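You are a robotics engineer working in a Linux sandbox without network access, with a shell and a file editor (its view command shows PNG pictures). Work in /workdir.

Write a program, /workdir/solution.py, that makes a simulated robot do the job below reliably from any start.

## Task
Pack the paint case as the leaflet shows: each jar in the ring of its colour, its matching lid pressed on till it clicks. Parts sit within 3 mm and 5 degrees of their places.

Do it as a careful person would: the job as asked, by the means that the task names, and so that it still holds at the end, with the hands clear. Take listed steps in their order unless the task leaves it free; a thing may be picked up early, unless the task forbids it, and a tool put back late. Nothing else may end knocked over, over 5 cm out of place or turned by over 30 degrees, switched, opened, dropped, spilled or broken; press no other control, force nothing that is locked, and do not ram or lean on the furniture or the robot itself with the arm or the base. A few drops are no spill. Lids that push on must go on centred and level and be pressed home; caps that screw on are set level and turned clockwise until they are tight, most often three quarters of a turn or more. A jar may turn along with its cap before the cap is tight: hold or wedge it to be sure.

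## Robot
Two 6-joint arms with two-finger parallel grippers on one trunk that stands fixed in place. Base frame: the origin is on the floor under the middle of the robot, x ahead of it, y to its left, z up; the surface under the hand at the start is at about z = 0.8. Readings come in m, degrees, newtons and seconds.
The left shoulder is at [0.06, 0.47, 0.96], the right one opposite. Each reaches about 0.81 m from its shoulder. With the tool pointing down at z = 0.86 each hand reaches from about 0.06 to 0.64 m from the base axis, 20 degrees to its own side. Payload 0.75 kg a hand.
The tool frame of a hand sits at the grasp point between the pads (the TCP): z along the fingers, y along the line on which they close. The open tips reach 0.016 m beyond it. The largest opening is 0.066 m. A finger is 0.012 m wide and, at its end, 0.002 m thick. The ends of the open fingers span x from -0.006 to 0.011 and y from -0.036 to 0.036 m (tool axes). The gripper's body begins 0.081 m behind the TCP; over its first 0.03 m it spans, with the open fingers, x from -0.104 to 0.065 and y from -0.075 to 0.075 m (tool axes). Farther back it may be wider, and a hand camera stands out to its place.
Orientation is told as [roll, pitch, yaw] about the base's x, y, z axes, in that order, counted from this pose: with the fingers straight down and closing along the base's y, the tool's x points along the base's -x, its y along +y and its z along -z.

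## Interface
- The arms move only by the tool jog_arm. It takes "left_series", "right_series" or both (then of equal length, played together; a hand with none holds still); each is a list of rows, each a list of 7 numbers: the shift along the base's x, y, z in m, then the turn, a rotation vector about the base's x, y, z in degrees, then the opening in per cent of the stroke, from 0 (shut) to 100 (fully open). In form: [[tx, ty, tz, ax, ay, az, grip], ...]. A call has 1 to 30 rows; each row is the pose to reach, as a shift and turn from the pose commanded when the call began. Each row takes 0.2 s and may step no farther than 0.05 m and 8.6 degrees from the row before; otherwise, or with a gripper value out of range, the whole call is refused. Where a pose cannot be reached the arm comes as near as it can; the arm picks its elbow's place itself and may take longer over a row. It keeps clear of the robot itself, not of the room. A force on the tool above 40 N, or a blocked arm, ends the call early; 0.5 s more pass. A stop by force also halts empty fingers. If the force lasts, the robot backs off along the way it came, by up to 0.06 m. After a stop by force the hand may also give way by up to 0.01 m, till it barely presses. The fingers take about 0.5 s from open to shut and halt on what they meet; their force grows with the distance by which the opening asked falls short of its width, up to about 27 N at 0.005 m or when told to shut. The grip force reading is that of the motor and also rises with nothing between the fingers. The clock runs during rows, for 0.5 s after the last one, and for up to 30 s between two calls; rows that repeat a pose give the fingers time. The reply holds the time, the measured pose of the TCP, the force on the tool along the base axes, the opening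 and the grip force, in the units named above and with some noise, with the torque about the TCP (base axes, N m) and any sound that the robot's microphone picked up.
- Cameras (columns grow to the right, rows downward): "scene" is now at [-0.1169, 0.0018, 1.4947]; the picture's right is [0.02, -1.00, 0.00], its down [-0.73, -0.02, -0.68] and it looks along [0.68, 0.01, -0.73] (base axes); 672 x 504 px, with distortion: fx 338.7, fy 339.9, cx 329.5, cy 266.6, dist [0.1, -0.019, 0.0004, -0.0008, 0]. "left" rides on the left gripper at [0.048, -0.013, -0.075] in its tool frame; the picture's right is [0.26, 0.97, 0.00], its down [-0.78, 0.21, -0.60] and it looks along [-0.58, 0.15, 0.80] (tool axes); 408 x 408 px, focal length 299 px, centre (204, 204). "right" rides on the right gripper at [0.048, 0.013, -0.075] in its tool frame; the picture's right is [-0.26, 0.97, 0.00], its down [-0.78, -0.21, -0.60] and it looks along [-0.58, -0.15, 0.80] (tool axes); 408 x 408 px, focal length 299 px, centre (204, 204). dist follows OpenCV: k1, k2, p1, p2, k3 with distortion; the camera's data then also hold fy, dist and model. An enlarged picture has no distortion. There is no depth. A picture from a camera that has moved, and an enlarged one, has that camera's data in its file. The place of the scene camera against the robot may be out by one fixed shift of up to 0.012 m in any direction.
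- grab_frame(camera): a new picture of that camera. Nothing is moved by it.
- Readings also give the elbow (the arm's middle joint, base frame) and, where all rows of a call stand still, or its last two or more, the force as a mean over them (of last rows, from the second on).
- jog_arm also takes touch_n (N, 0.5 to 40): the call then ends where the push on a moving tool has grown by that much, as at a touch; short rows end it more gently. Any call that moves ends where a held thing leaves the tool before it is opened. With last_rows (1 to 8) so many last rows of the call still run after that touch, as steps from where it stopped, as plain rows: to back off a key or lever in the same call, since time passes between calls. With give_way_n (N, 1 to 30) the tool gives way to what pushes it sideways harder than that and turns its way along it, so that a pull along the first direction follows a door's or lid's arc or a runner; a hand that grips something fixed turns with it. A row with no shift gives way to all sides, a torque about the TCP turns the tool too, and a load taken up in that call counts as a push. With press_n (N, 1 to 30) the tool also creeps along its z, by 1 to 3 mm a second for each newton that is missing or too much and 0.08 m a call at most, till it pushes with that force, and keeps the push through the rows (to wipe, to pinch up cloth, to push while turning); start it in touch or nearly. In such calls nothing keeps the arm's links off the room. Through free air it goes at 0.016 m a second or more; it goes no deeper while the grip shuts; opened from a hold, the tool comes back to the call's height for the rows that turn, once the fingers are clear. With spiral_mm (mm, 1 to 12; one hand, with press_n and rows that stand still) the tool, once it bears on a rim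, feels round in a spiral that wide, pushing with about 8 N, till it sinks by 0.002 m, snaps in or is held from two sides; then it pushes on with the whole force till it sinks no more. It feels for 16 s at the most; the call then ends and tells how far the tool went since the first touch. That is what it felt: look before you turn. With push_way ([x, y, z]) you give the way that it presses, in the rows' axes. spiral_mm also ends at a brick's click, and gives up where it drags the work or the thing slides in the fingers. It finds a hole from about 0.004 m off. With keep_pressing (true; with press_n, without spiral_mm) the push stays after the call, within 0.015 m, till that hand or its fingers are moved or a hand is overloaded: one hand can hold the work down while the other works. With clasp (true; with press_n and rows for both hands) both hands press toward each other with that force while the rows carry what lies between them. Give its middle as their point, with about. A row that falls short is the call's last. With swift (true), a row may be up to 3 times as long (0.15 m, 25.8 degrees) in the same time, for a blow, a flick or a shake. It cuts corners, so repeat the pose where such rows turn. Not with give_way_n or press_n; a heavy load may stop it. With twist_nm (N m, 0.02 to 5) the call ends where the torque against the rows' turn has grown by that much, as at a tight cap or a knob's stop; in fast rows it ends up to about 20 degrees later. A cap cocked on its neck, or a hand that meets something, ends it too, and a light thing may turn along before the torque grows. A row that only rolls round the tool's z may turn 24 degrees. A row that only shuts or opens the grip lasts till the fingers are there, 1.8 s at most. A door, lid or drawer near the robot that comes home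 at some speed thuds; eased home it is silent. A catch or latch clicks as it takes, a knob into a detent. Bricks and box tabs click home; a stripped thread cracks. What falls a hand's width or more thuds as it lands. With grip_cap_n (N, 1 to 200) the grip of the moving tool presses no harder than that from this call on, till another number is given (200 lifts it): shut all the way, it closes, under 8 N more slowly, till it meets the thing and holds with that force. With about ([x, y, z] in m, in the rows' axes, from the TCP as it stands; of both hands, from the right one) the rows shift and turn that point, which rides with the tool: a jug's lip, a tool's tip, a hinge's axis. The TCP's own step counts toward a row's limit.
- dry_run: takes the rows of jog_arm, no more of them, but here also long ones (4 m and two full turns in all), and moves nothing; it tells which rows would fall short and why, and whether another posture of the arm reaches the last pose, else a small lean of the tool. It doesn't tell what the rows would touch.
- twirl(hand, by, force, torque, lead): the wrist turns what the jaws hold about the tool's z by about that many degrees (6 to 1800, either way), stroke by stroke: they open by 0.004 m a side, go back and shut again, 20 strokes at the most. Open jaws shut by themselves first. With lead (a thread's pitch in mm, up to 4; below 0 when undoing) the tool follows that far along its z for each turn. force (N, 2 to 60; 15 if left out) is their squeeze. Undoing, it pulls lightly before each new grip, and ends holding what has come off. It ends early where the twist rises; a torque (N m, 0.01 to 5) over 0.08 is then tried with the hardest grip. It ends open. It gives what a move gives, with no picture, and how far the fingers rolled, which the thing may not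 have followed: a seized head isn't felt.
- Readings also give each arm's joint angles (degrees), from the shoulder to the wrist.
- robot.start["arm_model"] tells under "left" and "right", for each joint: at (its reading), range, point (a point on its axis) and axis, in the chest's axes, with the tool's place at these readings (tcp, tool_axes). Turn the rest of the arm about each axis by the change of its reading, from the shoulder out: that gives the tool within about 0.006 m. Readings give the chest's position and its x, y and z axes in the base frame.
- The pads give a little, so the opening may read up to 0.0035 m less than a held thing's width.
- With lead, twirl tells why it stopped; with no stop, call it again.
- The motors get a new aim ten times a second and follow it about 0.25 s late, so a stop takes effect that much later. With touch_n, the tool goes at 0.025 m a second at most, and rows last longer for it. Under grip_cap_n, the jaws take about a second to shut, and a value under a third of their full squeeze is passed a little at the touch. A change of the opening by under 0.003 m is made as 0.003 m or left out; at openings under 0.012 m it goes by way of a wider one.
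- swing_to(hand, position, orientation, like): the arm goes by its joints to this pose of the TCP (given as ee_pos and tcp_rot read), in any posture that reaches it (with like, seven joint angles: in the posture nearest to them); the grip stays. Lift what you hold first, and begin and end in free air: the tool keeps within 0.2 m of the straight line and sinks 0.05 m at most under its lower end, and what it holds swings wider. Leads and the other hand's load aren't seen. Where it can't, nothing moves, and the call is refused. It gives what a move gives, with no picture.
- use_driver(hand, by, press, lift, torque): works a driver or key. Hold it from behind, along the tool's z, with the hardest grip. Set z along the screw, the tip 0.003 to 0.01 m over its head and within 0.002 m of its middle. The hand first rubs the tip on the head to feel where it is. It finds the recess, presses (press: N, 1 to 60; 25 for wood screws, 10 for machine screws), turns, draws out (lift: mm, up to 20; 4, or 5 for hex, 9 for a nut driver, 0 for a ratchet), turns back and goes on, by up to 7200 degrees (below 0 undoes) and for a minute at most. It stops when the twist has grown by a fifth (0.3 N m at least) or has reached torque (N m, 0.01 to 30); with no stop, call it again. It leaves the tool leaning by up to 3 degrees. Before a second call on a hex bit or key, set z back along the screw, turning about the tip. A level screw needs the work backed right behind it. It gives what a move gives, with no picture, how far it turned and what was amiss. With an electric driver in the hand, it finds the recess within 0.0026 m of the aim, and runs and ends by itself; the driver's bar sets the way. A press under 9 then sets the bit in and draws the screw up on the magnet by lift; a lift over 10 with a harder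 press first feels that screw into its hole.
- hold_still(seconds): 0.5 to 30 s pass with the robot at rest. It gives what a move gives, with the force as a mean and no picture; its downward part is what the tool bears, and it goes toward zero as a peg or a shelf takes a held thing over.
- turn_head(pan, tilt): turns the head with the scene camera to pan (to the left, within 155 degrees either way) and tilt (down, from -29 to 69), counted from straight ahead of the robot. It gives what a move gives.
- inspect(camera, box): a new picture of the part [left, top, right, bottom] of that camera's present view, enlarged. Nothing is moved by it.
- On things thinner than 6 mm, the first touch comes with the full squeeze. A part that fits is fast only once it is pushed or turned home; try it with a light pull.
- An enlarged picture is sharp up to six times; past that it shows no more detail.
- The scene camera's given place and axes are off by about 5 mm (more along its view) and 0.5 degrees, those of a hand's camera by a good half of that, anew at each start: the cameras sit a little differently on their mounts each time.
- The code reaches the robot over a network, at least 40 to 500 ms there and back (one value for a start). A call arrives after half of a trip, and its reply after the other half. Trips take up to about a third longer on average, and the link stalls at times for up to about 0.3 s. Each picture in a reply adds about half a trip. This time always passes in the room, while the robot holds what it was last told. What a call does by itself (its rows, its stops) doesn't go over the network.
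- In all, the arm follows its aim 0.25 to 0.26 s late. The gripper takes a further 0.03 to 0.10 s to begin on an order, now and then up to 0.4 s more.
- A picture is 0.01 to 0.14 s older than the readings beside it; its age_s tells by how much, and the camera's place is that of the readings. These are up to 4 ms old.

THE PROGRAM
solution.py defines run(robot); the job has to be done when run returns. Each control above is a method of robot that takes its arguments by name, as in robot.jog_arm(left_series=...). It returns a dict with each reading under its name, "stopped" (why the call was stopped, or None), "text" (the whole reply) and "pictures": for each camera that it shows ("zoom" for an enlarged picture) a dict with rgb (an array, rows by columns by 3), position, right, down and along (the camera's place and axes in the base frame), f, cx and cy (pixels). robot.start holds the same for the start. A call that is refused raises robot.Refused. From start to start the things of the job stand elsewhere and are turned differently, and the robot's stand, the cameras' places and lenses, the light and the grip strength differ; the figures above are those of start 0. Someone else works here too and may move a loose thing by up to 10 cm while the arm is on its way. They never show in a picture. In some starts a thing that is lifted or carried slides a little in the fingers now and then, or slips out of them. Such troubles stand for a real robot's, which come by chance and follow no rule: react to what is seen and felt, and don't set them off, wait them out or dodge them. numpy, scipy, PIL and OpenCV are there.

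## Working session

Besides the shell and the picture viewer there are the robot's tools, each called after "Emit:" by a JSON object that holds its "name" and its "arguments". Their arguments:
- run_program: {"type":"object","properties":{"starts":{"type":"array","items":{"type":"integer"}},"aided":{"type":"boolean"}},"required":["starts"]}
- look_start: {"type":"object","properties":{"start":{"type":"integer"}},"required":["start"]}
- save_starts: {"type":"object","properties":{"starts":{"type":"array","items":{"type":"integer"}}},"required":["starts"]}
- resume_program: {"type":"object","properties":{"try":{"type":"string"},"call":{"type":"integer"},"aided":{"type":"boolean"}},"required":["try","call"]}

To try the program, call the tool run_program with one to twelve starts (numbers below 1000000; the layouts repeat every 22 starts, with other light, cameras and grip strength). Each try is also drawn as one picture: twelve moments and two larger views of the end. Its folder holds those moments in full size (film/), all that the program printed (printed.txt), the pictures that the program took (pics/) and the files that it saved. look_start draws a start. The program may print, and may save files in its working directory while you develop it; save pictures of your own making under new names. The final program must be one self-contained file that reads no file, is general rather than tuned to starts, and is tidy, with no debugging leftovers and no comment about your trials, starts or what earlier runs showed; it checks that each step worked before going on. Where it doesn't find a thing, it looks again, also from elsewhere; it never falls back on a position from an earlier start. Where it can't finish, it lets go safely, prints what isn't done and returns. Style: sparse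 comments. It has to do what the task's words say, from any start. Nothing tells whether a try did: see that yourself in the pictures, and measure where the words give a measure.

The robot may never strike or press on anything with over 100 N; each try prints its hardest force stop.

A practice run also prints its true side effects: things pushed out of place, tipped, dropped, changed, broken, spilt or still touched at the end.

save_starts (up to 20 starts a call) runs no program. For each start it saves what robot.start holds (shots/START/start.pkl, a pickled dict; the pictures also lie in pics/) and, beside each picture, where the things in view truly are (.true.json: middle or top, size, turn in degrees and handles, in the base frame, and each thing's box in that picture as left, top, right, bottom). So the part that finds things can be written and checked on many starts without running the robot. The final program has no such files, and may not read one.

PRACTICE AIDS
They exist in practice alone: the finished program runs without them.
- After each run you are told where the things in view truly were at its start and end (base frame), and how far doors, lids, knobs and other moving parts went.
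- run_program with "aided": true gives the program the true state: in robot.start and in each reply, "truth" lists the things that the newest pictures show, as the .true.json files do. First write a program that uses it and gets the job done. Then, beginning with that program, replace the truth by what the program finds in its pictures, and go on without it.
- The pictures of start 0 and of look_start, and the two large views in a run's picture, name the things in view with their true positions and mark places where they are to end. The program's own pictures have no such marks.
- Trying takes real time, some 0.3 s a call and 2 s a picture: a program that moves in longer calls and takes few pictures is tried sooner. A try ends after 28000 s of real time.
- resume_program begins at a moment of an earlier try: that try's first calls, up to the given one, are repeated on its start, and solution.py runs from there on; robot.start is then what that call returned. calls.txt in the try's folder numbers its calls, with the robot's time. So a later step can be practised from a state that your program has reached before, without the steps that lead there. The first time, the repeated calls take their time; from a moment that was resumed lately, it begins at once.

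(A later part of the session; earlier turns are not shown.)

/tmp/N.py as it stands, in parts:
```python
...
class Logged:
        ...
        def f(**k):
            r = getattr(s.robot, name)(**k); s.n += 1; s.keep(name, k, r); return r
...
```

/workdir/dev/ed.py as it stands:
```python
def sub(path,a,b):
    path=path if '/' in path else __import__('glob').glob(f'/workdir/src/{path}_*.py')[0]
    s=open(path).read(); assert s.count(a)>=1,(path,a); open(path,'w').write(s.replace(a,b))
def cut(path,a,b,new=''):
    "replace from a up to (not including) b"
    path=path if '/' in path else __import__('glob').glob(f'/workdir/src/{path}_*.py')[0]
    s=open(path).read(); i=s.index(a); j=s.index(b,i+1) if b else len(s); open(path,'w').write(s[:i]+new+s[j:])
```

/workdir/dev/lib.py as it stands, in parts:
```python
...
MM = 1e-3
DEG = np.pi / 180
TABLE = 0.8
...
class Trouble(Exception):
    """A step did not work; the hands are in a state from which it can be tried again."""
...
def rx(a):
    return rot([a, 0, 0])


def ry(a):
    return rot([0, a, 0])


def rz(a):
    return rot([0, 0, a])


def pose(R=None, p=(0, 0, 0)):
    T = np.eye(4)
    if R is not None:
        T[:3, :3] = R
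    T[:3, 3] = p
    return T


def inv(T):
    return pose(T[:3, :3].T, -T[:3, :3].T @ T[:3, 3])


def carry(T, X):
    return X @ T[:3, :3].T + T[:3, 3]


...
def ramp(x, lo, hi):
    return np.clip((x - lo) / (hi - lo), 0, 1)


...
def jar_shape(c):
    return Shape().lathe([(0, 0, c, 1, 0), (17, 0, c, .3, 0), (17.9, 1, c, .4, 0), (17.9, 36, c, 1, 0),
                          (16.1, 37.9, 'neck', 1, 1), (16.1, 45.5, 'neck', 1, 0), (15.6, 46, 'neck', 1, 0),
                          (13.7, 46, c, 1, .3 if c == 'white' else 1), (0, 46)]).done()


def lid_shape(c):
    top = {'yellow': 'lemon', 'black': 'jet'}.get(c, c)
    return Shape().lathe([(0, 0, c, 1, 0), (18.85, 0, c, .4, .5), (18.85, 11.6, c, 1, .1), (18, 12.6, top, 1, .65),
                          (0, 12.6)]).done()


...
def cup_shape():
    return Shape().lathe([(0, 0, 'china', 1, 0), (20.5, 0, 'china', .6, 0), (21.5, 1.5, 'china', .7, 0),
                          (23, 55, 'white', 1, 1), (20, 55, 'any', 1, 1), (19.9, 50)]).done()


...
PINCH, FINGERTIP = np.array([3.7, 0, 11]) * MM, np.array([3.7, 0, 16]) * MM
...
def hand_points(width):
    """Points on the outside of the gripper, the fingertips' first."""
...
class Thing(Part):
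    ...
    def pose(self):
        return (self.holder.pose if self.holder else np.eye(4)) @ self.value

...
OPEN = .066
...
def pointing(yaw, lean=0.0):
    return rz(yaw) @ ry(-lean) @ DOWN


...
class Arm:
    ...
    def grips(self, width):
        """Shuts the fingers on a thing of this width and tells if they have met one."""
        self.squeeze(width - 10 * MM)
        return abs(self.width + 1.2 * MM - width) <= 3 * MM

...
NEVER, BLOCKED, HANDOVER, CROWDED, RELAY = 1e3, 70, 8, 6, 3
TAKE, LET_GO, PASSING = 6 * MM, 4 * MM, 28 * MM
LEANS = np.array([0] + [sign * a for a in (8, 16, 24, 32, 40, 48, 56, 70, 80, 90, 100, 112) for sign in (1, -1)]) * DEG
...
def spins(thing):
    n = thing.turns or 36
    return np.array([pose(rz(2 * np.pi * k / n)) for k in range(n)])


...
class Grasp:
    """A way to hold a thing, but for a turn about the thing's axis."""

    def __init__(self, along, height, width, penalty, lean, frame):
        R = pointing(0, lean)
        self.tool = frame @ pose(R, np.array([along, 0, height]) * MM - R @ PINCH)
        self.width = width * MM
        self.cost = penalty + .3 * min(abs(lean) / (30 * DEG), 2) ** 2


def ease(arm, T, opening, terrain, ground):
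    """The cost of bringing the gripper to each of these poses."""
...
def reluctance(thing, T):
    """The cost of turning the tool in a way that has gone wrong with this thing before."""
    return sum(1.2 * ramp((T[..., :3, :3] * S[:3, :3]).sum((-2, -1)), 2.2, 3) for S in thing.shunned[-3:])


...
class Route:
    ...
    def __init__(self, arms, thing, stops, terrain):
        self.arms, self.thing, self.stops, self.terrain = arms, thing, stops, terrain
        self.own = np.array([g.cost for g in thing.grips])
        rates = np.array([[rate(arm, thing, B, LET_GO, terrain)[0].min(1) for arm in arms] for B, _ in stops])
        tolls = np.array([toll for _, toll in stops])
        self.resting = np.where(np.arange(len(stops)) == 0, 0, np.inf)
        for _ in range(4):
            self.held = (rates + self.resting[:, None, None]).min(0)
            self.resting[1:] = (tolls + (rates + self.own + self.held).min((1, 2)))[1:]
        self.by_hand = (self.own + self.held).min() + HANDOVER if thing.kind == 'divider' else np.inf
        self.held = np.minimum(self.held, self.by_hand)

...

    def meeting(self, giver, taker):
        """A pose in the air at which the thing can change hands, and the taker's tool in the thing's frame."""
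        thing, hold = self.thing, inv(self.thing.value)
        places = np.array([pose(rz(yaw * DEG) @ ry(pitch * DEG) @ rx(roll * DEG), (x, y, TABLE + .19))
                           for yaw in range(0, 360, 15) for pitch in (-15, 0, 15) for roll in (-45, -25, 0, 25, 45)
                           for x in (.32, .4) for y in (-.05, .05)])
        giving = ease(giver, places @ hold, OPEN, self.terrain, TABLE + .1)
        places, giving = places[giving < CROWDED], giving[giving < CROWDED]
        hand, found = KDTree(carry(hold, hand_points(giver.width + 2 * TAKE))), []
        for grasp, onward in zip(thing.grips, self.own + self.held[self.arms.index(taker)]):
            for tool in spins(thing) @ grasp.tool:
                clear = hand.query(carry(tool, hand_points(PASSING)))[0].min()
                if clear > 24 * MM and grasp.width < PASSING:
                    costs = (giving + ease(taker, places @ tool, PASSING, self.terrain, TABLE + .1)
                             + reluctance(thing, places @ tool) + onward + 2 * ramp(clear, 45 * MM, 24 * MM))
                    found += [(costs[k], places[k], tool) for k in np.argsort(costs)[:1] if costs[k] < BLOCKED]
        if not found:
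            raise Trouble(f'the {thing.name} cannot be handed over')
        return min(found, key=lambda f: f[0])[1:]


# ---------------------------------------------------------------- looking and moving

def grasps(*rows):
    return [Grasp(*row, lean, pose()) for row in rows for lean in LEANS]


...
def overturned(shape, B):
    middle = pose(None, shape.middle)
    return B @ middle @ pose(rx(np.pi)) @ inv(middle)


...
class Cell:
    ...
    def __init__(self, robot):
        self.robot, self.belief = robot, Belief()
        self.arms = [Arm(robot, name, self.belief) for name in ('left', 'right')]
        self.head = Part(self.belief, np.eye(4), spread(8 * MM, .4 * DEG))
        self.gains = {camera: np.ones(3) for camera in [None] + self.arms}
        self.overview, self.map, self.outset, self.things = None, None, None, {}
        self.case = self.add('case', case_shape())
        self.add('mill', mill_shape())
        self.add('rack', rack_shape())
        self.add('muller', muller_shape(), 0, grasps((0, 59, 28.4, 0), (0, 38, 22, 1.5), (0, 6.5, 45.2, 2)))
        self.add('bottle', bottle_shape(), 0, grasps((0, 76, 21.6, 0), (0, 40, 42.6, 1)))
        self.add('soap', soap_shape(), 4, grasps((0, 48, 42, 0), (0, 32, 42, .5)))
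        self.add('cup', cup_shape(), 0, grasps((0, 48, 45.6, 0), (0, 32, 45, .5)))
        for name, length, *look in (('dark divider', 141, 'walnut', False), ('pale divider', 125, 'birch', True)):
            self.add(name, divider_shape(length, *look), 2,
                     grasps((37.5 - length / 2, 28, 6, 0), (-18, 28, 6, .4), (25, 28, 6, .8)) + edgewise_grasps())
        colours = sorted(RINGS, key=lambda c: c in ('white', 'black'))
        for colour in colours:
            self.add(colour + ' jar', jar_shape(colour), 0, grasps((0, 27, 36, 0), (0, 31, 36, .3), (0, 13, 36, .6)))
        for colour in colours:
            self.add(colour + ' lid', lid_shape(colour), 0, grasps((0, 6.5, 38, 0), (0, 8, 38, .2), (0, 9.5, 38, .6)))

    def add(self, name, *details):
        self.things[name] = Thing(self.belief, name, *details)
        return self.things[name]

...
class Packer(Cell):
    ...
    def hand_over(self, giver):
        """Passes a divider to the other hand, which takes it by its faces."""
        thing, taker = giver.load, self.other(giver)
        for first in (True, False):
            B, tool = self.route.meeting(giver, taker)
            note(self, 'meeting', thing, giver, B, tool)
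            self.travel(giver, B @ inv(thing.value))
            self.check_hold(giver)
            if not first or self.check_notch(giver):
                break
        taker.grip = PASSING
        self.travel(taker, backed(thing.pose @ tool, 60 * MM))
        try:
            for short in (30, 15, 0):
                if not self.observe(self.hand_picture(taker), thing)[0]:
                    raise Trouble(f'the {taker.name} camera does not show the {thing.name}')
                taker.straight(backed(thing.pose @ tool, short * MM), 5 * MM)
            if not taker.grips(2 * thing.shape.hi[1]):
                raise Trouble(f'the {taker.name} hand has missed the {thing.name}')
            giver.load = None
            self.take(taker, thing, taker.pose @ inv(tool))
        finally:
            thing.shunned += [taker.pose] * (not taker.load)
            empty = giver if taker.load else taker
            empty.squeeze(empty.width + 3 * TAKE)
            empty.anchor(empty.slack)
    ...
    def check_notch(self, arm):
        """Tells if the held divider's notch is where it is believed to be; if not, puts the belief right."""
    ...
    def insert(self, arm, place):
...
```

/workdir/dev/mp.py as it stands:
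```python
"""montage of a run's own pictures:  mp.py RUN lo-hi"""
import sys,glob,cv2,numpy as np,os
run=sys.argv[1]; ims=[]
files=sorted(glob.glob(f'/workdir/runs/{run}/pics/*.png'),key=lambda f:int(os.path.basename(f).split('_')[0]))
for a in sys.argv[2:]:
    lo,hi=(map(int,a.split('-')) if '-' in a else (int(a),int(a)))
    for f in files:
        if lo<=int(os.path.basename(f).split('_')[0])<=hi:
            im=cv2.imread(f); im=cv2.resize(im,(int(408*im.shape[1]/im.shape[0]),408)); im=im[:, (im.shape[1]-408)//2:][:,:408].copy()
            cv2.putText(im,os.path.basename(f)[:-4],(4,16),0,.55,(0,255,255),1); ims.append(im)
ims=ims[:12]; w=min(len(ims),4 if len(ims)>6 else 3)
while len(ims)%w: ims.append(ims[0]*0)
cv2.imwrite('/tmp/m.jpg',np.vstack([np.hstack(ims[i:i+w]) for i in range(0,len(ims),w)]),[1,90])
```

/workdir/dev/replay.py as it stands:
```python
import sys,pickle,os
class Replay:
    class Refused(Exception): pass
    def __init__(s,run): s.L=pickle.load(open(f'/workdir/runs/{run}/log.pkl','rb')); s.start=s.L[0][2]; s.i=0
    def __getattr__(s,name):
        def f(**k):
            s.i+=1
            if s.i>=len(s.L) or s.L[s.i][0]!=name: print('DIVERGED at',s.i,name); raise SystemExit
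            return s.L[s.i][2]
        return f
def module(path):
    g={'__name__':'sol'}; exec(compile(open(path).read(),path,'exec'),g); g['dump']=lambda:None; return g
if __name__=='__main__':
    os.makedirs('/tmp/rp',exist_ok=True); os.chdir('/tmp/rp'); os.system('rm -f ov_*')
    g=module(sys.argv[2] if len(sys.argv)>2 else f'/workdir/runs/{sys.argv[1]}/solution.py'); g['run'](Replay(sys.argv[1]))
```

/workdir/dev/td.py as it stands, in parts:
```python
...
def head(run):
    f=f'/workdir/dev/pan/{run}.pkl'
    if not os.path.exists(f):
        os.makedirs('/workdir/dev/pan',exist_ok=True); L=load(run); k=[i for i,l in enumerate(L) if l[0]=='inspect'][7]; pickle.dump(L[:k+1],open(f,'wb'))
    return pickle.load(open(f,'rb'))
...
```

View /tmp/m.jpg

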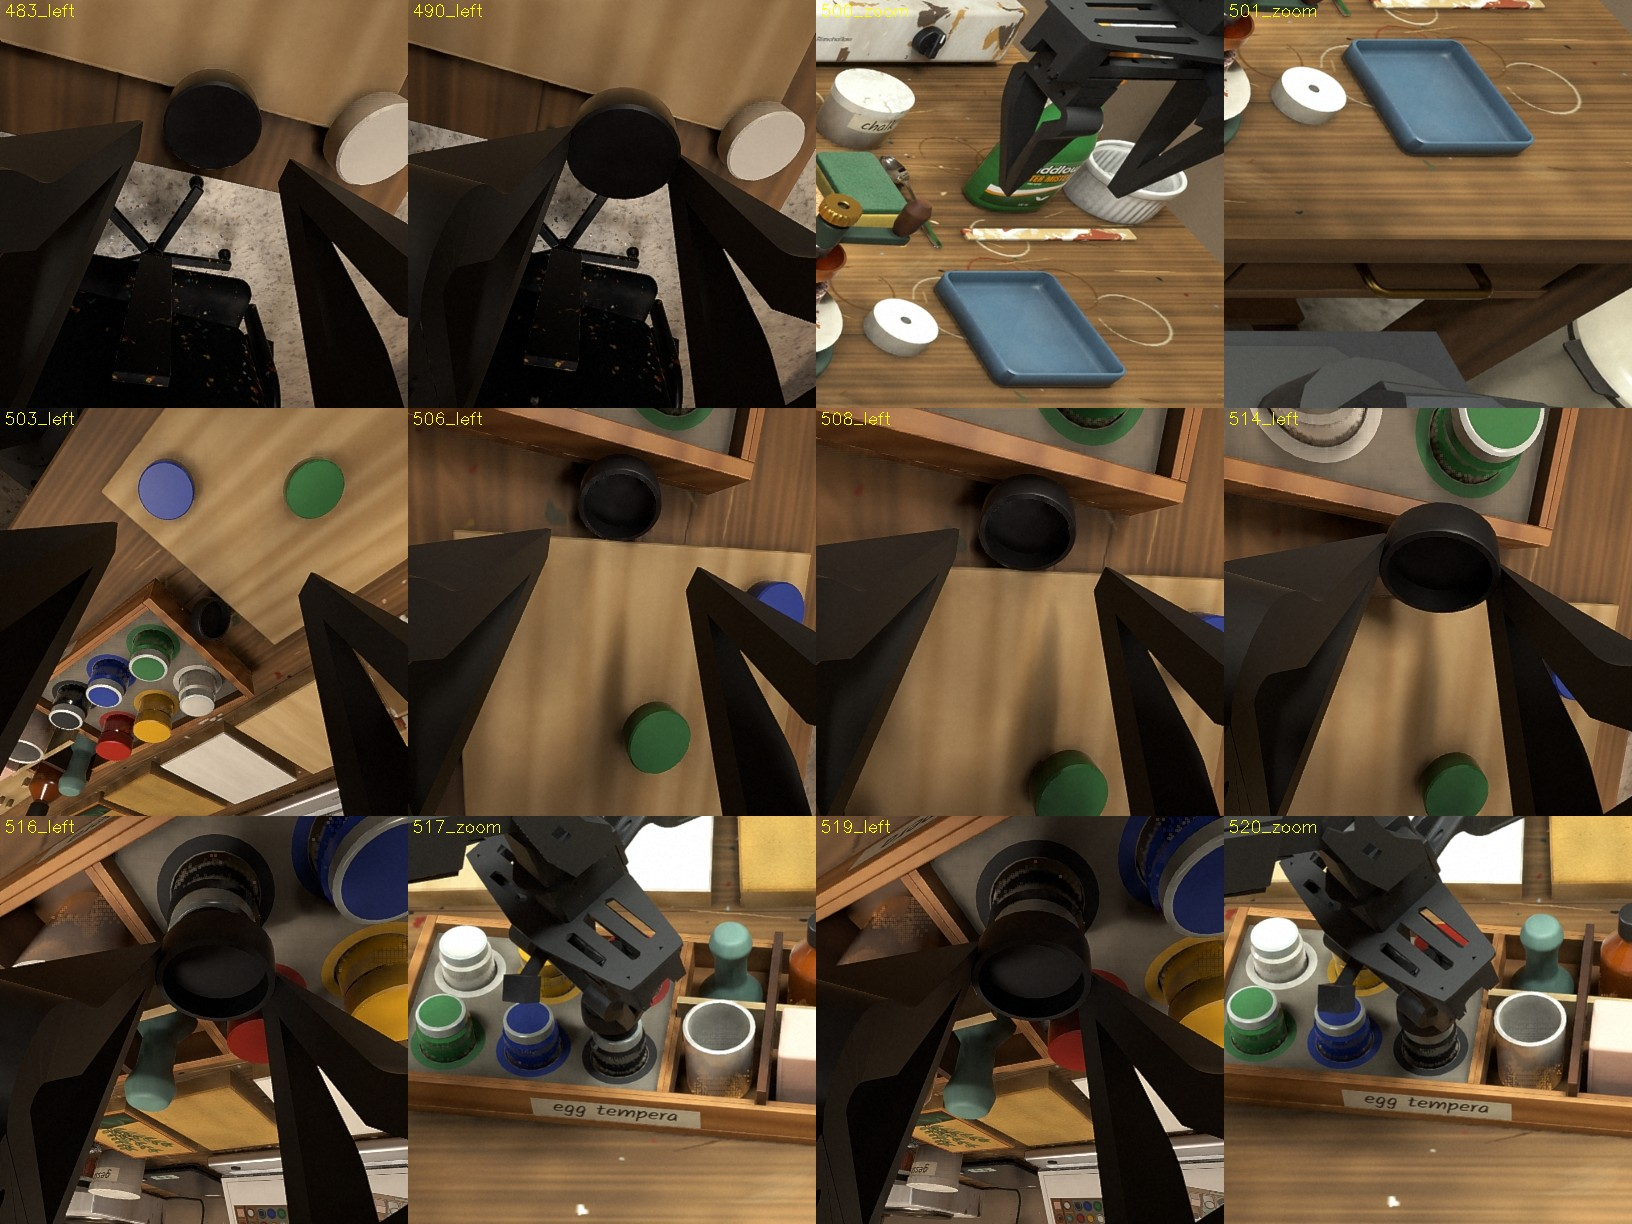

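```bash
cd /workdir; ls runs/041_start2029/pics | grep png | sort -n | awk -F_ '$1>=720 && $1<=930' | tr '\n' ' '; python3 dev/mp.py 041_start2029 735 748 749 759 760 763 764 774 775 789 790 793 794 
```

```text
723_left.png 727_left.png 729_left.png 735_left.png 737_left.png 738_zoom.png 740_left.png 741_zoom.png 750_left.png 751_zoom.png 758_left.png 762_left.png 763_zoom.png 777_left.png 778_zoom.png 782_zoom.png 783_zoom.png 784_zoom.png 785_zoom.png 786_zoom.png 787_zoom.png 788_zoom.png 789_zoom.png 790_zoom.png 791_zoom.png 792_zoom.png 793_zoom.png 794_zoom.png 795_zoom.png 796_zoom.png 797_zoom.png 799_left.png 801_left.png 804_zoom.png 805_zoom.png 806_zoom.png 807_zoom.png 808_zoom.png 809_zoom.png 810_zoom.png 811_zoom.png 814_left.png 816_left.png 819_left.png 821_left.png 827_left.png 831_left.png 832_zoom.png 834_left.png 835_zoom.png 842_left.png 846_left.png 847_zoom.png 859_left.png 860_zoom.png 863_zoom.png 864_zoom.png 865_zoom.png 866_zoom.png 867_zoom.png 868_zoom.png 869_zoom.png 870_zoom.png 871_zoom.png 872_zoom.png 873_zoom.png 874_zoom.png 875_zoom.png 876_zoom.png 877_zoom.png 878_zoom.png 880_left.png 882_left.png 888_left.png 890_left.png 891_zoom.png 893_left.png 894_zoom.png 906_left.png 908_left.png 909_zoom.png 918_left.png 919_zoom.png 922_left.png 924_left.png 930_left.png 
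```

```bash
cd /workdir; python3 dev/mp.py 041_start2029 758 762 763 777 778 799 814 821 827 834 846 860
```

```text
(no output)
```

View /tmp/m.jpg

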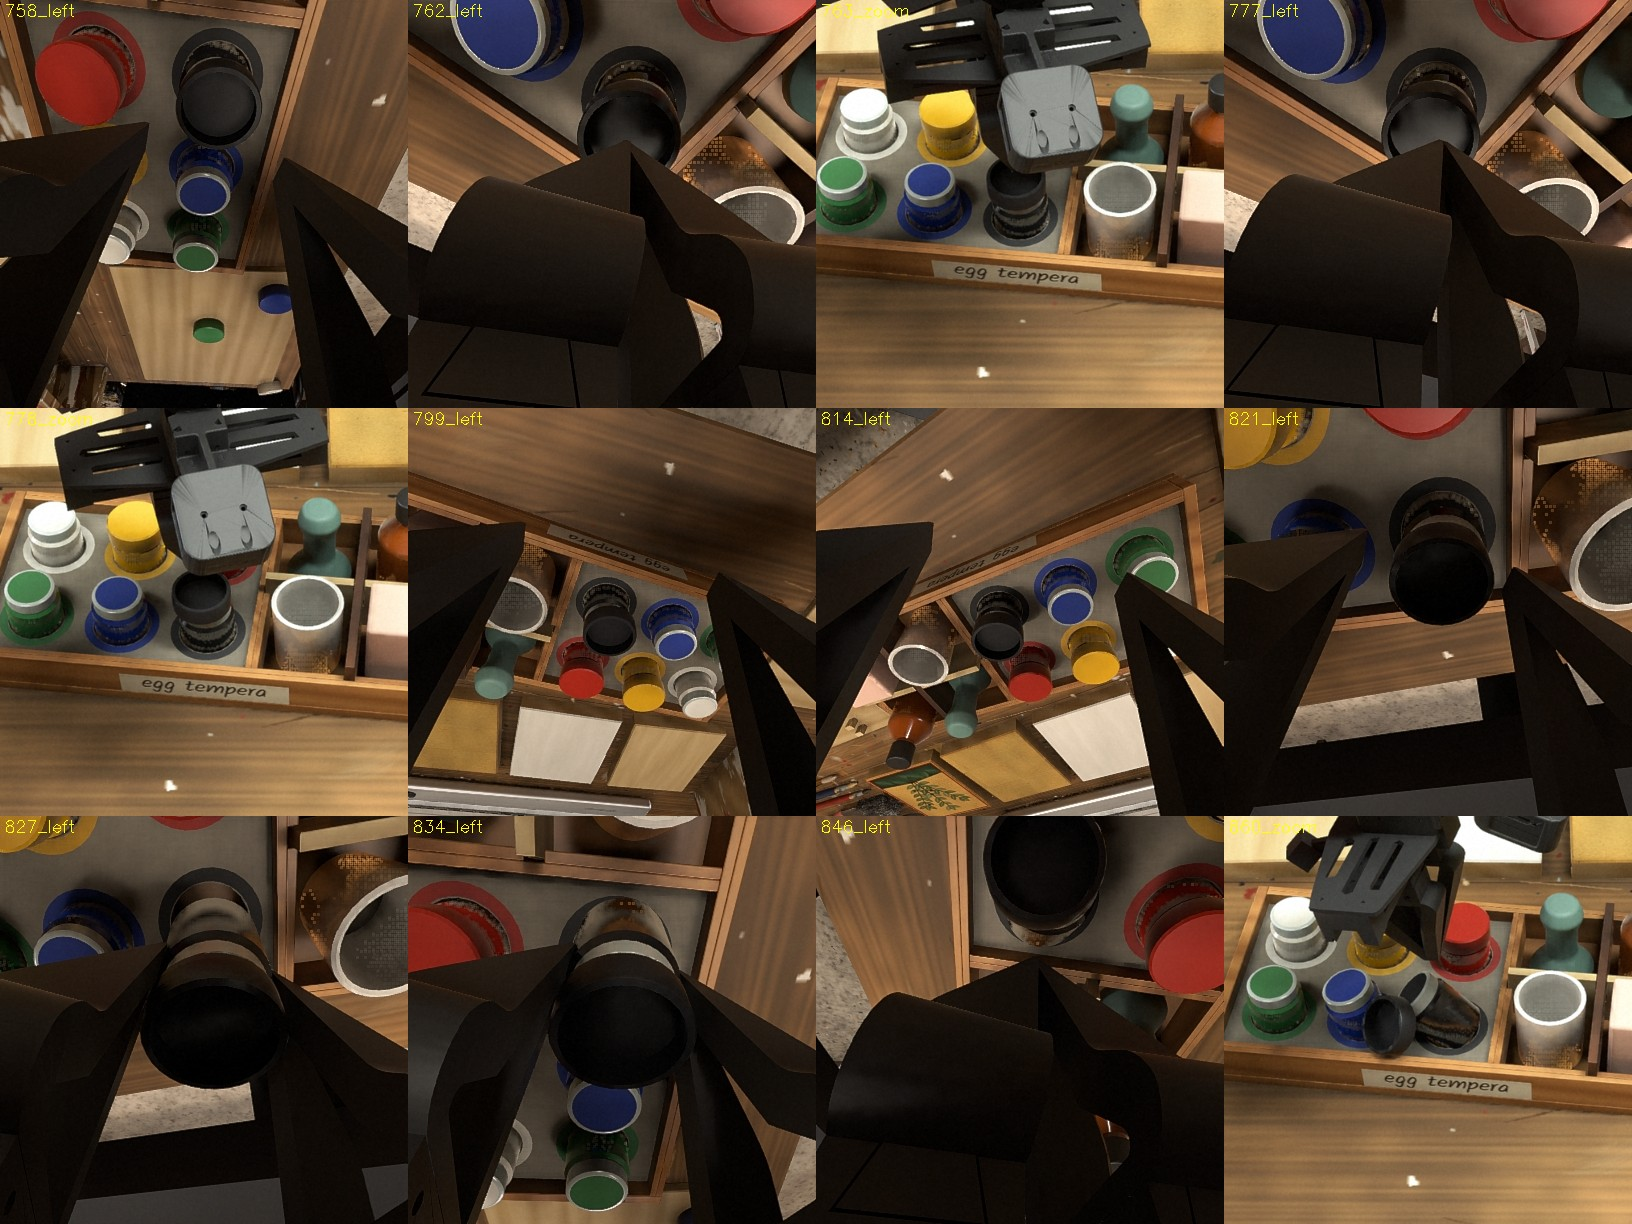

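```bash
cd /workdir/dev; cat hook.py; echo ------; cat opt.py; echo ------; cat flat3.py; echo ------; cat drop.py; echo -----; cat conv.py; cat ed.py; cat t57.py
```

```text
# ---- dev hook
import pickle, time
np.set_printoptions(precision=2, suppress=True, linewidth=170)
LOG = open('log.stream', 'wb')
import builtins
TXT = open('log.txt', 'w'); SHORT = []
def print(*a):
    line = ' '.join(map(str, a)); TXT.write(line + '\n'); TXT.flush()
    if __name__ == 'sol': builtins.print(line)
    elif line[0] not in ' [': builtins.print(line[:110])
class Logged:
    def __init__(s, robot):
        s.robot = robot; s.start = robot.start; s.Refused = robot.Refused; s.n = 0; s.truth = {}; s.clock = 0
        s.keep('start', {}, s.start)
    def keep(s, name, k, r):
        (__name__ == 'sol' or pickle.dump((name, k, r), LOG)); s.clock = r.get('clock', s.clock)
        for t in r.get('truth', []):
            n = t['name']
            for w in (' pigment', 'teal stone ', 'brown binder ', 'white mixing ', 'pink brush ', 'beech paint '): n = n.replace(w, '')
            s.truth[n.replace('jar lid', 'lid')] = dict(t, call=s.n)
    def __getattr__(s, name):
        def f(**k):
            r = getattr(s.robot, name)(**k); s.n += 1; s.keep(name, k, r); return r
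        return f
def dump(): LOG.flush()
VERB = [1]; SAVE = [0]
def trace(cell, pic, thing, sight, T, d, S, share, there):
    R = cell.robot; T2 = T @ twist(d)
    if VERB[0] > 1 or (VERB[0] and not there):
        print(f'   [{R.n}] {pic.arm.name if pic.arm else "scene"} {thing.name} share {share:.2f} paint {sight.painted(T2):.2f} d', d[:3] * 1e3, d[3:] / DEG, f'mah {np.sqrt(d @ np.linalg.solve(S, d)):.1f}', '' if there else 'LOST', '' if there or not len(sight.skin(T2)[0]) else np.percentile(pic.colour(sight.skin(T2)[0]), [20, 50, 80], axis=0).T.ravel())
    if SAVE[0]:
        k = 2 if pic.arm else 1
        if not hasattr(pic, 'dbg'): pic.dbg = cv2.resize((np.clip(pic.rgb, 0, 1) ** .7 * 255).astype('u1'), None, fx=k, fy=k, interpolation=cv2.INTER_CUBIC)[..., ::-1].copy(); pic.n = R.n
        for u in sight.outline(T2, 1500)[1]: cv2.circle(pic.dbg, tuple(((u * k - .5) * 16).astype(int)), 11, (255, 255, 0) if there else (0, 0, 255), -1, cv2.LINE_AA, 4)
        cv2.imwrite(f'ov_{pic.n:04d}.jpg', pic.dbg)
def err(A, B):
    "A relative to B: world shift mm, world turn deg"
    return np.r_[(A[:3, 3] - B[:3, 3]) * 1e3, rotvec(A[:3, :3] @ B[:3, :3].T) / DEG]
def true_pose(R, name):
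    t = R.truth[name]; return pose(rz(t['yaw'] * DEG), [*t['centre'][:2], t['foot_top_z'][0]])
def trace_search(cell, thing, found, pic):
    f = sorted([(round(float(m), 2), round(tilt(B) / DEG), tuple((B[:2, 3] * 1e3).round().astype(int).tolist())) for m, B in found], reverse=True)
    if not f or f[0][0] < .5 or cell.robot.n > 20: print('  search', pic.arm.name[0] if pic.arm else 's', thing.name, f[:3])
def true_off(cell, thing):
    "true middle of the thing in the case frame, from its goal"
    R = cell.robot
    if thing.name not in R.truth or 'case' not in R.truth: return ''
    t = R.truth[thing.name]; C = true_pose(R, 'case'); G = inv(cell.case.pose) @ cell.goal(thing)
    return f"true@{t['call']} {(carry(inv(C), np.array(t['centre'])) - carry(G, thing.shape.middle)) * 1e3} tilt {t['tilt']}"
def note(cell, what, thing, arm, *a):
    n = cell.robot.n
    def off():
        G = cell.goal(thing); E = inv(cell.case.pose[:, :] ) @ thing.pose; G = inv(cell.case.pose) @ G; e = err(E, G)
        e[3:5] = np.cross(UP, E[:3, 2])[:2] / DEG; e[5] = wrap((heading(E[:, 0]) - heading(G[:, 0])) * thing.turns) / max(thing.turns, 1) / DEG
        return e
    lean = np.arccos(-arm.pose[2, 2].clip(-1, 1)) / DEG
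    if what == 'fetch': s = f'{arm.name} cost {a[0]:.1f} lean {np.arccos(-a[1].tool[2, 2]) / DEG:.0f} pinch {carry(a[1].tool, PINCH) * 1e3} tilt {tilt(thing.pose) / DEG:.0f} stops {len(cell.route.stops)} t={time.time() - T0:.0f} clock={cell.robot.clock:.0f}'
    elif what == 'grasp': s = f'{err(arm.pose, a[0])} lean {lean:.0f} z {thing.pose[2, 3]:.4f}'
    elif what == 'deliver': s = f'cost {a[0]:.1f} stop {a[1]} w {arm.width * 1e3:.1f} ' + (str(cell.route.stops[a[1]][0][:3, 2:].T.ravel()) if a[1] else '')
    elif what == 'press': s = f'F {a[0]} above {a[1] * 1e3:.1f} drift {err(arm.pose, a[2])} read {a[3][arm.name + "_wrist_force"]} {arm.clicked} {a[3]["stopped"] or ""}'
    elif what == 'swing':
        if len(a[0]) == 1: return
        s = ' '.join(f'{m:.2f}/{w:.2f}' for m, w, _ in a[0])
    elif what == 'meeting': s = f'{arm.name} at {a[0][:3, 3]} up {a[0][:3, 2]} long {a[0][:3, 0]} giver z {(a[0] @ inv(thing.value))[:3, 2]} taker z {(a[0] @ a[1])[:3, 2]} pinch {carry(a[1], PINCH) * 1e3}'
    elif what == 'lag':
        if abs(a[1]) < .003: return
        s = f'{a[0]} {a[1] * 1e3:.1f}'
    elif what == 'notch': s = f'lead {a[0]:.1f}'
    elif what == 'ends': s = f'{a[0] * 1e3} {off()}'
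    elif what == 'peck': s = f'{a[0] * 1e3:.0f} {"STUCK" if a[1] else "ok"} {off()}'
    elif what == 'ready': s = f'{off()} lean {lean:.0f}'
    else: s = f'{off()} {true_off(cell, thing)}'
    print(('' if what == 'fetch' else '  ') + f'[{n}] {what} {thing.name if thing else ""} {s}')
T0 = time.time(); _run = run
def run(robot):
    R = Logged(robot)
    try: _run(R)
------
VERB[0]=1; SAVE[0]=0
------
VERB[0]=1; SAVE[0]=0
del STEPS[2:]
class Enough(BaseException): pass
_deliver = Packer.deliver; DROPPED = {}
def snapshot(P, pic, thing, tag):
    who = lambda h: None if h is None else h.name
    pickle.dump(dict(P=P.belief.P, values=[p.value for p in P.belief.parts], arms=[(a.q, a.width) for a in P.arms],
        things={n: (t.known, who(t.holder), t.checked, t.last, t.home, t.fast) for n, t in P.things.items()}, gains={who(k): v for k, v in P.gains.items()},
        map=P.map.shots, first=FIRST[0], pic=pic.shots if pic.arm else None, arm=who(pic.arm), name=thing.name, hints=thing.hints, refuted=thing.refuted, truth=P.robot.truth[thing.name], start=P.robot.start, overview=P.overview), open(f'snap_{tag}.bin', 'wb'))
FIRST = []
_ts = Packer.take_stock
def take_stock(self, anew=True):
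    FIRST.append(FIRST[0] if FIRST else self.map.shots); _ts(self, anew)
Packer.take_stock = take_stock
RNG = []
def deliver(self, arm):
    thing = arm.load
    if not RNG: RNG.append(np.random.default_rng(SEED + int(abs(self.robot.start['left_ee_pos'][0]) * 1e4) + int(self.robot.truth['case']['centre'][0] * 1e3))); RNG.append('dark divider' if RNG[0].random() < DARK else 'pale divider')
    rng, victim = RNG
    if thing.name == victim and not DROPPED:
        DROPPED[0] = self.robot.n
        way = (self.goal(thing) - thing.pose)[:3, 3] * [1, 1, 0]
        T = shifted(arm.pose, way * rng.uniform(0, .3) + [rng.uniform(-.012, .012), 0, rng.uniform(0.0, .05)])
        T[:3, :3] = rot(rng.normal(0, 4, 3) * DEG) @ rot(thing.pose[:3, 0] * rng.choice([-1, 1]) * rng.uniform(6, 14) * DEG) @ T[:3, :3]
        self.travel(arm, T); arm.squeeze(.03); self.robot.hold_still(seconds=1)
        arm.load = None; self.lose(thing)
        raise Lost('dropped')
    _deliver(self, arm)
Packer.deliver = deliver
_search = Packer.search
def search(self, pic, thing):
    if DROPPED and thing.name == RNG[1]:
        t = self.robot.truth[thing.name]; print(' TRUE', thing.name, t['centre'], t['yaw'], t['tilt'], t['foot_top_z'], t['call'])
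        snapshot(self, pic, thing, self.robot.n)
    r = _search(self, pic, thing)
    if DROPPED and r: print(' GOT', carry(thing.pose, thing.shape.middle) * 1e3, round(heading(thing.pose[:, 0]) / DEG), round(tilt(thing.pose) / DEG))
    return r
Packer.search = search
_adv = Packer.advance
def advance(self, thing):
    if self.robot.n > (DROPPED[0] + 120 if DROPPED else 130) or DROPPED and thing.name != RNG[1]: raise Enough
    _adv(self, thing)
Packer.advance = advance
SEED, DARK = 0, .35
_work = Packer.work
def work(self):
    try: _work(self)
    except Enough: print('ENOUGH')
Packer.work = work
------
VERB[0]=1; SAVE[0]=0
del STEPS[2:]
_deliver = Packer.deliver; DROPPED = set()
def deliver(self, arm):
    thing = arm.load
    if thing.name not in DROPPED:
        DROPPED.add(thing.name)
        rng = np.random.default_rng(int(abs(self.case.pose[0, 3]) * 1e6) + len(DROPPED))
        T = shifted(arm.pose, [rng.uniform(-.012, .012), rng.uniform(0, .03), rng.uniform(0, .04)])
        T[:3, :3] = rot(rng.normal(0, 5, 3) * DEG) @ T[:3, :3]
        arm.straight(T); arm.squeeze(.03); self.robot.hold_still(seconds=1)
        print('DROPPED', thing.name, self.robot.truth[thing.name]['centre'], self.robot.truth[thing.name]['yaw'], self.robot.truth[thing.name]['tilt'])
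        arm.load = None; self.lose(thing)
        raise Lost('dropped')
    _deliver(self, arm)
Packer.deliver = deliver
-----
import sys,glob,pickle,os
for f in glob.glob(f'/workdir/runs/{sys.argv[1]}_*/log.stream'):
    L=[]; h=open(f,'rb')
    try:
        while 1: L.append(pickle.load(h))
    except Exception: pass
    pickle.dump(L,open(f[:-6]+'pkl','wb')); os.remove(f)
def sub(path,a,b):
    path=path if '/' in path else __import__('glob').glob(f'/workdir/src/{path}_*.py')[0]
    s=open(path).read(); assert s.count(a)>=1,(path,a); open(path,'w').write(s.replace(a,b))
def cut(path,a,b,new=''):
    "replace from a up to (not including) b"
    path=path if '/' in path else __import__('glob').glob(f'/workdir/src/{path}_*.py')[0]
    s=open(path).read(); i=s.index(a); j=s.index(b,i+1) if b else len(s); open(path,'w').write(s[:i]+new+s[j:])
import sys,os,time,numpy as np
sys.path.insert(0,'/workdir/dev')
from t51 import *
g['print']=lambda *a:None; got=[]; g['trace_search']=lambda c,t,found,pic:got.append(found); hints=[]
for f in sys.argv[1:]:
    P,pic,thing,t=load(f); thing.hints=hints if pic.arm else []
    t0=time.time(); P.search(pic,thing); found=got[-1]; hints=thing.hints+([thing.pose] if thing.known else [])
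    def show(B): return f"d{np.linalg.norm((carry(B,thing.shape.middle)-t['centre'])*1e3):.0f} y{wrap(4*(heading(B[:,0])-t['yaw']*DEG))/4/DEG:.0f} t{tilt(B)/DEG:.0f}"
    other=[(m,B) for m,B in found if abs(tilt(B)-tilt(found[0][1]))>.6]
    print(f.split('/')[-1][:-4],'h' if pic.arm else 's','T',t['tilt'],f'{time.time()-t0:.0f}s',*[f'{m:.2f} {show(B)};' for m,B in found[:1]+other[:1]],flush=True)
```

```bash
cd /workdir; python3 - <<'E'
import cv2,numpy as np
p='runs/041_start2029/pics/'
def crop(n,x,y,r):
    im=cv2.imread(p+n+'.png')[y-r:y+r,x-r:x+r]; im=((im/255.)**.5*255).astype('u1'); return cv2.resize(im,(480,480),interpolation=cv2.INTER_CUBIC)
a=[crop('503_left',211,211,35),crop('506_left',211,90,60),crop('508_left',213,115,70),crop('514_left',217,150,80),crop('758_left',218,105,60),crop('799_left',200,220,40)]
cv2.imwrite('/tmp/m.jpg',np.vstack([np.hstack(a[:3]),np.hstack(a[3:])]))
E
```

```text
(no output)
```

View /tmp/m.jpg

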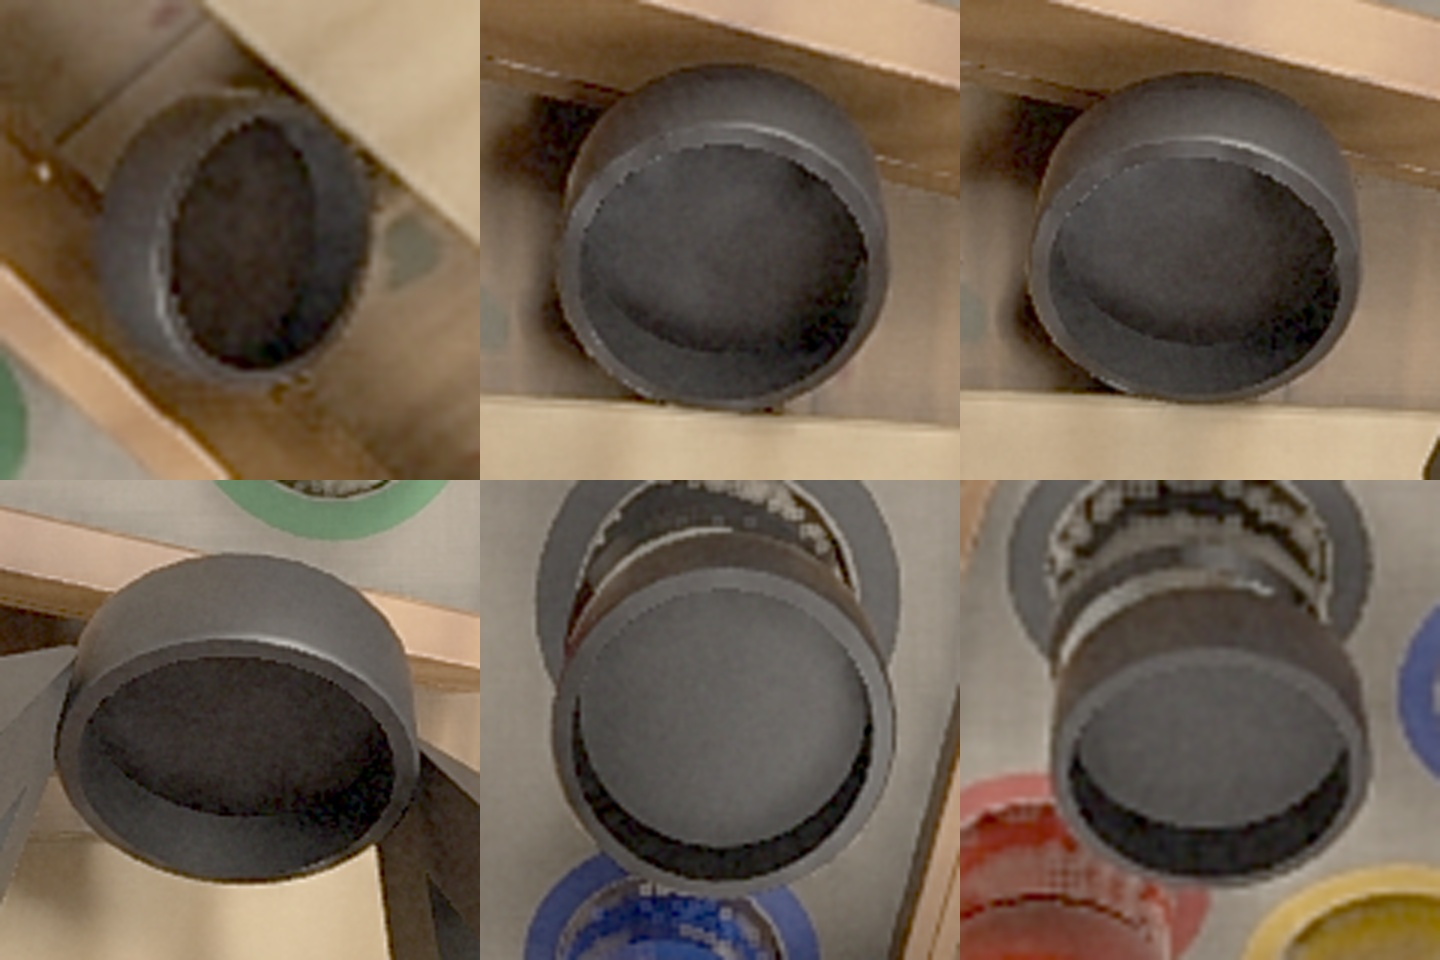

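```bash
cd /workdir; cp -r src /tmp/src_041; python3 - <<'E'
import sys; sys.path.insert(0,'/workdir/dev')
from ed import sub,cut
sub('h',"TAKE, LET_GO, PASSING = 6 * MM, 4 * MM, 28 * MM","TAKE, LET_GO, PASSING = 6 * MM, 4 * MM, 11 * MM")
sub('h','''    """A way to hold a thing, but for a turn about the thing's axis."""

    def __init__(self, along, height, width, penalty, lean, frame):
        R = pointing(0, lean)
        self.tool = frame @ pose(R, np.array([along, 0, height]) * MM - R @ PINCH)
        self.width = width * MM
''','''    """A way to hold a thing, but for a turn about the thing's axis. A frame makes it one for a fallen thing."""

    def __init__(self, along, height, width, penalty, lean, frame=None):
        R = pointing(0, lean)
        self.tool = pose(R, np.array([along, 0, height]) * MM - R @ PINCH)
        self.width, self.makeshift = width * MM, frame is not None
        if self.makeshift:
            self.tool = frame @ self.tool
''')
sub('h','''        self.by_hand = (self.own + self.held).min() + HANDOVER if thing.kind == 'divider' else np.inf
''','''        self.by_hand = (self.own + self.held).min() + HANDOVER if thing.grips[-1].makeshift else np.inf
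        self.by_hand += 2 * CROWDED * thing.shape.round
''')
cut('h','    def meeting(self','', '''    def meeting(self, giver, taker):
        """A pose in the air at which the thing can change hands; the taker's tool in its frame, and the width there."""
        thing, hold, goal = self.thing, inv(self.thing.value), self.stops[0][0]
        if thing.shape.round:
            turns = [rx(roll * DEG) @ S[:3, :3] for roll in (65, 90, 115) for S in spins(thing)[::3]]
        else:
            turns = [ry(pitch * DEG) @ rx(roll * DEG) for pitch in (-15, 0, 15) for roll in (-45, -25, 0, 25, 45)]
        places = np.array([pose(rz(yaw * DEG) @ R, (x, y, TABLE + .19 + .04 * thing.shape.round))
                           for yaw in range(0, 360, 15) for R in turns for x in (.32, .4, .46) for y in (-.05, .05)])
        giving = ease(giver, places @ hold, OPEN, self.terrain, TABLE + .1) + ramp(goal[0, 3] - places[:, 0, 3], .08, .16)
        easiest = np.argsort(giving)[:400]
        places, giving = places[easiest], giving[easiest]
        hand, found = KDTree(carry(hold, hand_points(giver.width + 2 * TAKE))), []
        for grasp, onward in zip(thing.grips, self.own + self.held[self.arms.index(taker)]):
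            opening = min(grasp.width + 2 * PASSING, OPEN)
            for tool in () if grasp.makeshift else spins(thing)[::1 + 2 * thing.shape.round] @ grasp.tool:
                clear = hand.query(carry(tool, hand_points(opening)))[0].min()
                if clear > (18 if thing.shape.round else 24) * MM:
                    costs = (giving + ease(taker, places @ tool, opening, self.terrain, TABLE + .1)
                             + reluctance(thing, places @ tool) + onward + 2 * ramp(clear, 45 * MM, 24 * MM))
                    found += [(costs[k], places[k], tool, grasp.width) for k in [costs.argmin()] if costs[k] < BLOCKED]
        if not found:
            raise Trouble(f'the {thing.name} cannot be handed over')
        return min(found, key=lambda f: f[0])[1:]
''')
sub('i','''    return [Grasp(*row, lean, pose()) for row in rows for lean in LEANS]
''','''    return [Grasp(*row, lean) for row in rows for lean in LEANS]


def upturned_grasps(shape, *rows):
    """Ways to take a thing that stands on its head."""
    return [Grasp(*row, lean, overturned(shape, pose())) for row in rows for lean in LEANS[:11]]
''')
sub('i','''        self.add('cup', cup_shape(), 0, grasps((0, 48, 45.6, 0), (0, 32, 45, .5)))
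''','''        cup = cup_shape()
        self.add('cup', cup, 0, grasps((0, 48, 45.6, 0), (0, 32, 45, .5)) + upturned_grasps(cup, (0, 42, 43.6, 0)))
''')
sub('i','''        for colour in colours:
            self.add(colour + ' jar', jar_shape(colour), 0, grasps((0, 27, 36, 0), (0, 31, 36, .3), (0, 13, 36, .6)))
        for colour in colours:
            self.add(colour + ' lid', lid_shape(colour), 0, grasps((0, 6.5, 38, 0), (0, 8, 38, .2), (0, 9.5, 38, .6)))
''','''        for colour, jar in zip(colours, map(jar_shape, colours)):
            self.add(colour + ' jar', jar, 0, grasps((0, 27, 36, 0), (0, 31, 36, .3), (0, 13, 36, .6))
                     + upturned_grasps(jar, (0, 36, 36, 0)))
        for colour, lid in zip(colours, map(lid_shape, colours)):
            self.add(colour + ' lid', lid, 0, grasps((0, 6.5, 38, 0), (0, 8, 38, .2), (0, 9.5, 38, .6))
                     + upturned_grasps(lid, (0, 7, 38, 0), (0, 9, 38, .4)))
''')
sub('j','''        """Passes a divider to the other hand, which takes it by its faces."""''','''        """Passes a fallen thing to the other hand, which takes it in the proper way."""''')
sub('j',"            B, tool = self.route.meeting(giver, taker)","            B, tool, width = self.route.meeting(giver, taker)")
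sub('j',"            if not first or self.check_notch(giver):","            if not first or thing.kind != 'divider' or self.check_notch(giver):")
sub('j',"        taker.grip = PASSING\n","        taker.grip = min(width + 2 * PASSING, OPEN)\n")
sub('j',"taker.grips(2 * thing.shape.hi[1])","taker.grips(width)")
sub('b',"[(0, 0, c, 1, 0), (18.85, 0, c, .4, .5), (18.85, 11.6, c, 1, .1), (18, 12.6, top, 1, .65),\n                          (0, 12.6)]","[(0, 0, c, .3, 0), (16.5, 0, c, 1, .6), (18.85, 0, c, .4, .5), (18.85, 11.6, c, 1, .1),\n                          (18, 12.6, top, 1, .65), (0, 12.6)]")
E
cat dev/t51.py; sed -n 1,60p dev/t45.py
```

```text
import sys,os,pickle,numpy as np,time,cv2
sys.path.insert(0,'/workdir/dev')
from replay import module
from t48 import overlay
os.chdir('/tmp/rp'); g=module(os.environ.get('SRC','/tmp/N.py')); globals().update({k:g[k] for k in 'pose rz rx DEG tilt carry inv heading wrap'.split()})
np.set_printoptions(precision=0,suppress=True)
def load(f):
    S=pickle.load(open(f,'rb'))
    class R: start=S['start']; Refused=KeyError; n=100; truth={}
    P=g['Packer'](R); P.belief.P=S['P'].copy()
    for p,v in zip(P.belief.parts,S['values']): p.value=v
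    for a,(q,w) in zip(P.arms,S['arms']): a.q,a.width=q,w
    by={a.name:a for a in P.arms}; by.update(P.things); by[None]=None
    for n,(known,h,checked,last,home,fast) in S['things'].items():
        t=P.things[n]; t.known,t.holder,t.checked,t.last,t.home,t.fast=known,by[h],checked,last,home,fast
    for k,v in S['gains'].items(): P.gains[by[k]]=v
    P.overview=S['overview']; P.outset=P.picture(S['first']).thumbnail(); P.map=P.picture(S['map'])
    thing=P.things[S['name']]; thing.known,thing.holder,thing.hints,thing.refuted=False,None,S.get('hints',[]),S.get('refuted',[])
    return P,(P.picture(S['pic'],by[S['arm']]) if S['pic'] else P.map),thing,S['truth']
if __name__=='__main__':
    ims=[]; g['print']=lambda *a:None; ts=g['trace_search']; got=[]
    g['trace_search']=lambda c,t,found,pic:got.append(found); hints=[]
    for f in sys.argv[2:]:
        P,pic,thing,t=load(f)
        if pic.arm and hints: thing.hints=hints
        t0=time.time(); P.search(pic,thing); found=got[-1]
        if not pic.arm: hints=thing.hints
        def show(B): return f"{(carry(B,thing.shape.middle)-t['centre'])*1e3} y{wrap(2*(heading(B[:,0])-t['yaw']*DEG))/2/DEG:.0f} t{tilt(B)/DEG:.0f}"
        print(f.split('/')[-2][4:]+f.split('/')[-1],thing.name[:4],'h' if pic.arm else 's','tilt',t['tilt'],f'{time.time()-t0:.0f}s','->',show(thing.pose) if thing.known else None,'|',*[f'{m:.2f} {show(B)};' for m,B in found[:3]],flush=True)
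        if found: ims+=overlay(g,P,pic,thing,[thing.pose if thing.known else found[0][1]],(400,320))
    while len(ims)%5: ims.append(ims[0]*0)
    cv2.imwrite(sys.argv[1],np.vstack([np.hstack(ims[i:i+5]) for i in range(0,len(ims),5)]))
import sys; from at import at
import os; os.system('rm -f /tmp/rp/ov_*')
try: g,P=at(sys.argv[1],int(sys.argv[2]),src='/tmp/N.py',quiet=False,save=1)
except SystemExit: passTraceback (most recent call last):
  File "<stdin>", line 76, in <module>
  File "/workdir/dev/ed.py", line 3, in sub
    s=open(path).read(); assert s.count(a)>=1,(path,a); open(path,'w').write(s.replace(a,b))
                                ^^^^^^^^^^^^^
AssertionError: ('/workdir/src/b_shapes.py', '[(0, 0, c, 1, 0), (18.85, 0, c, .4, .5), (18.85, 11.6, c, 1, .1), (18, 12.6, top, 1, .65),\n                          (0, 12.6)]')
```

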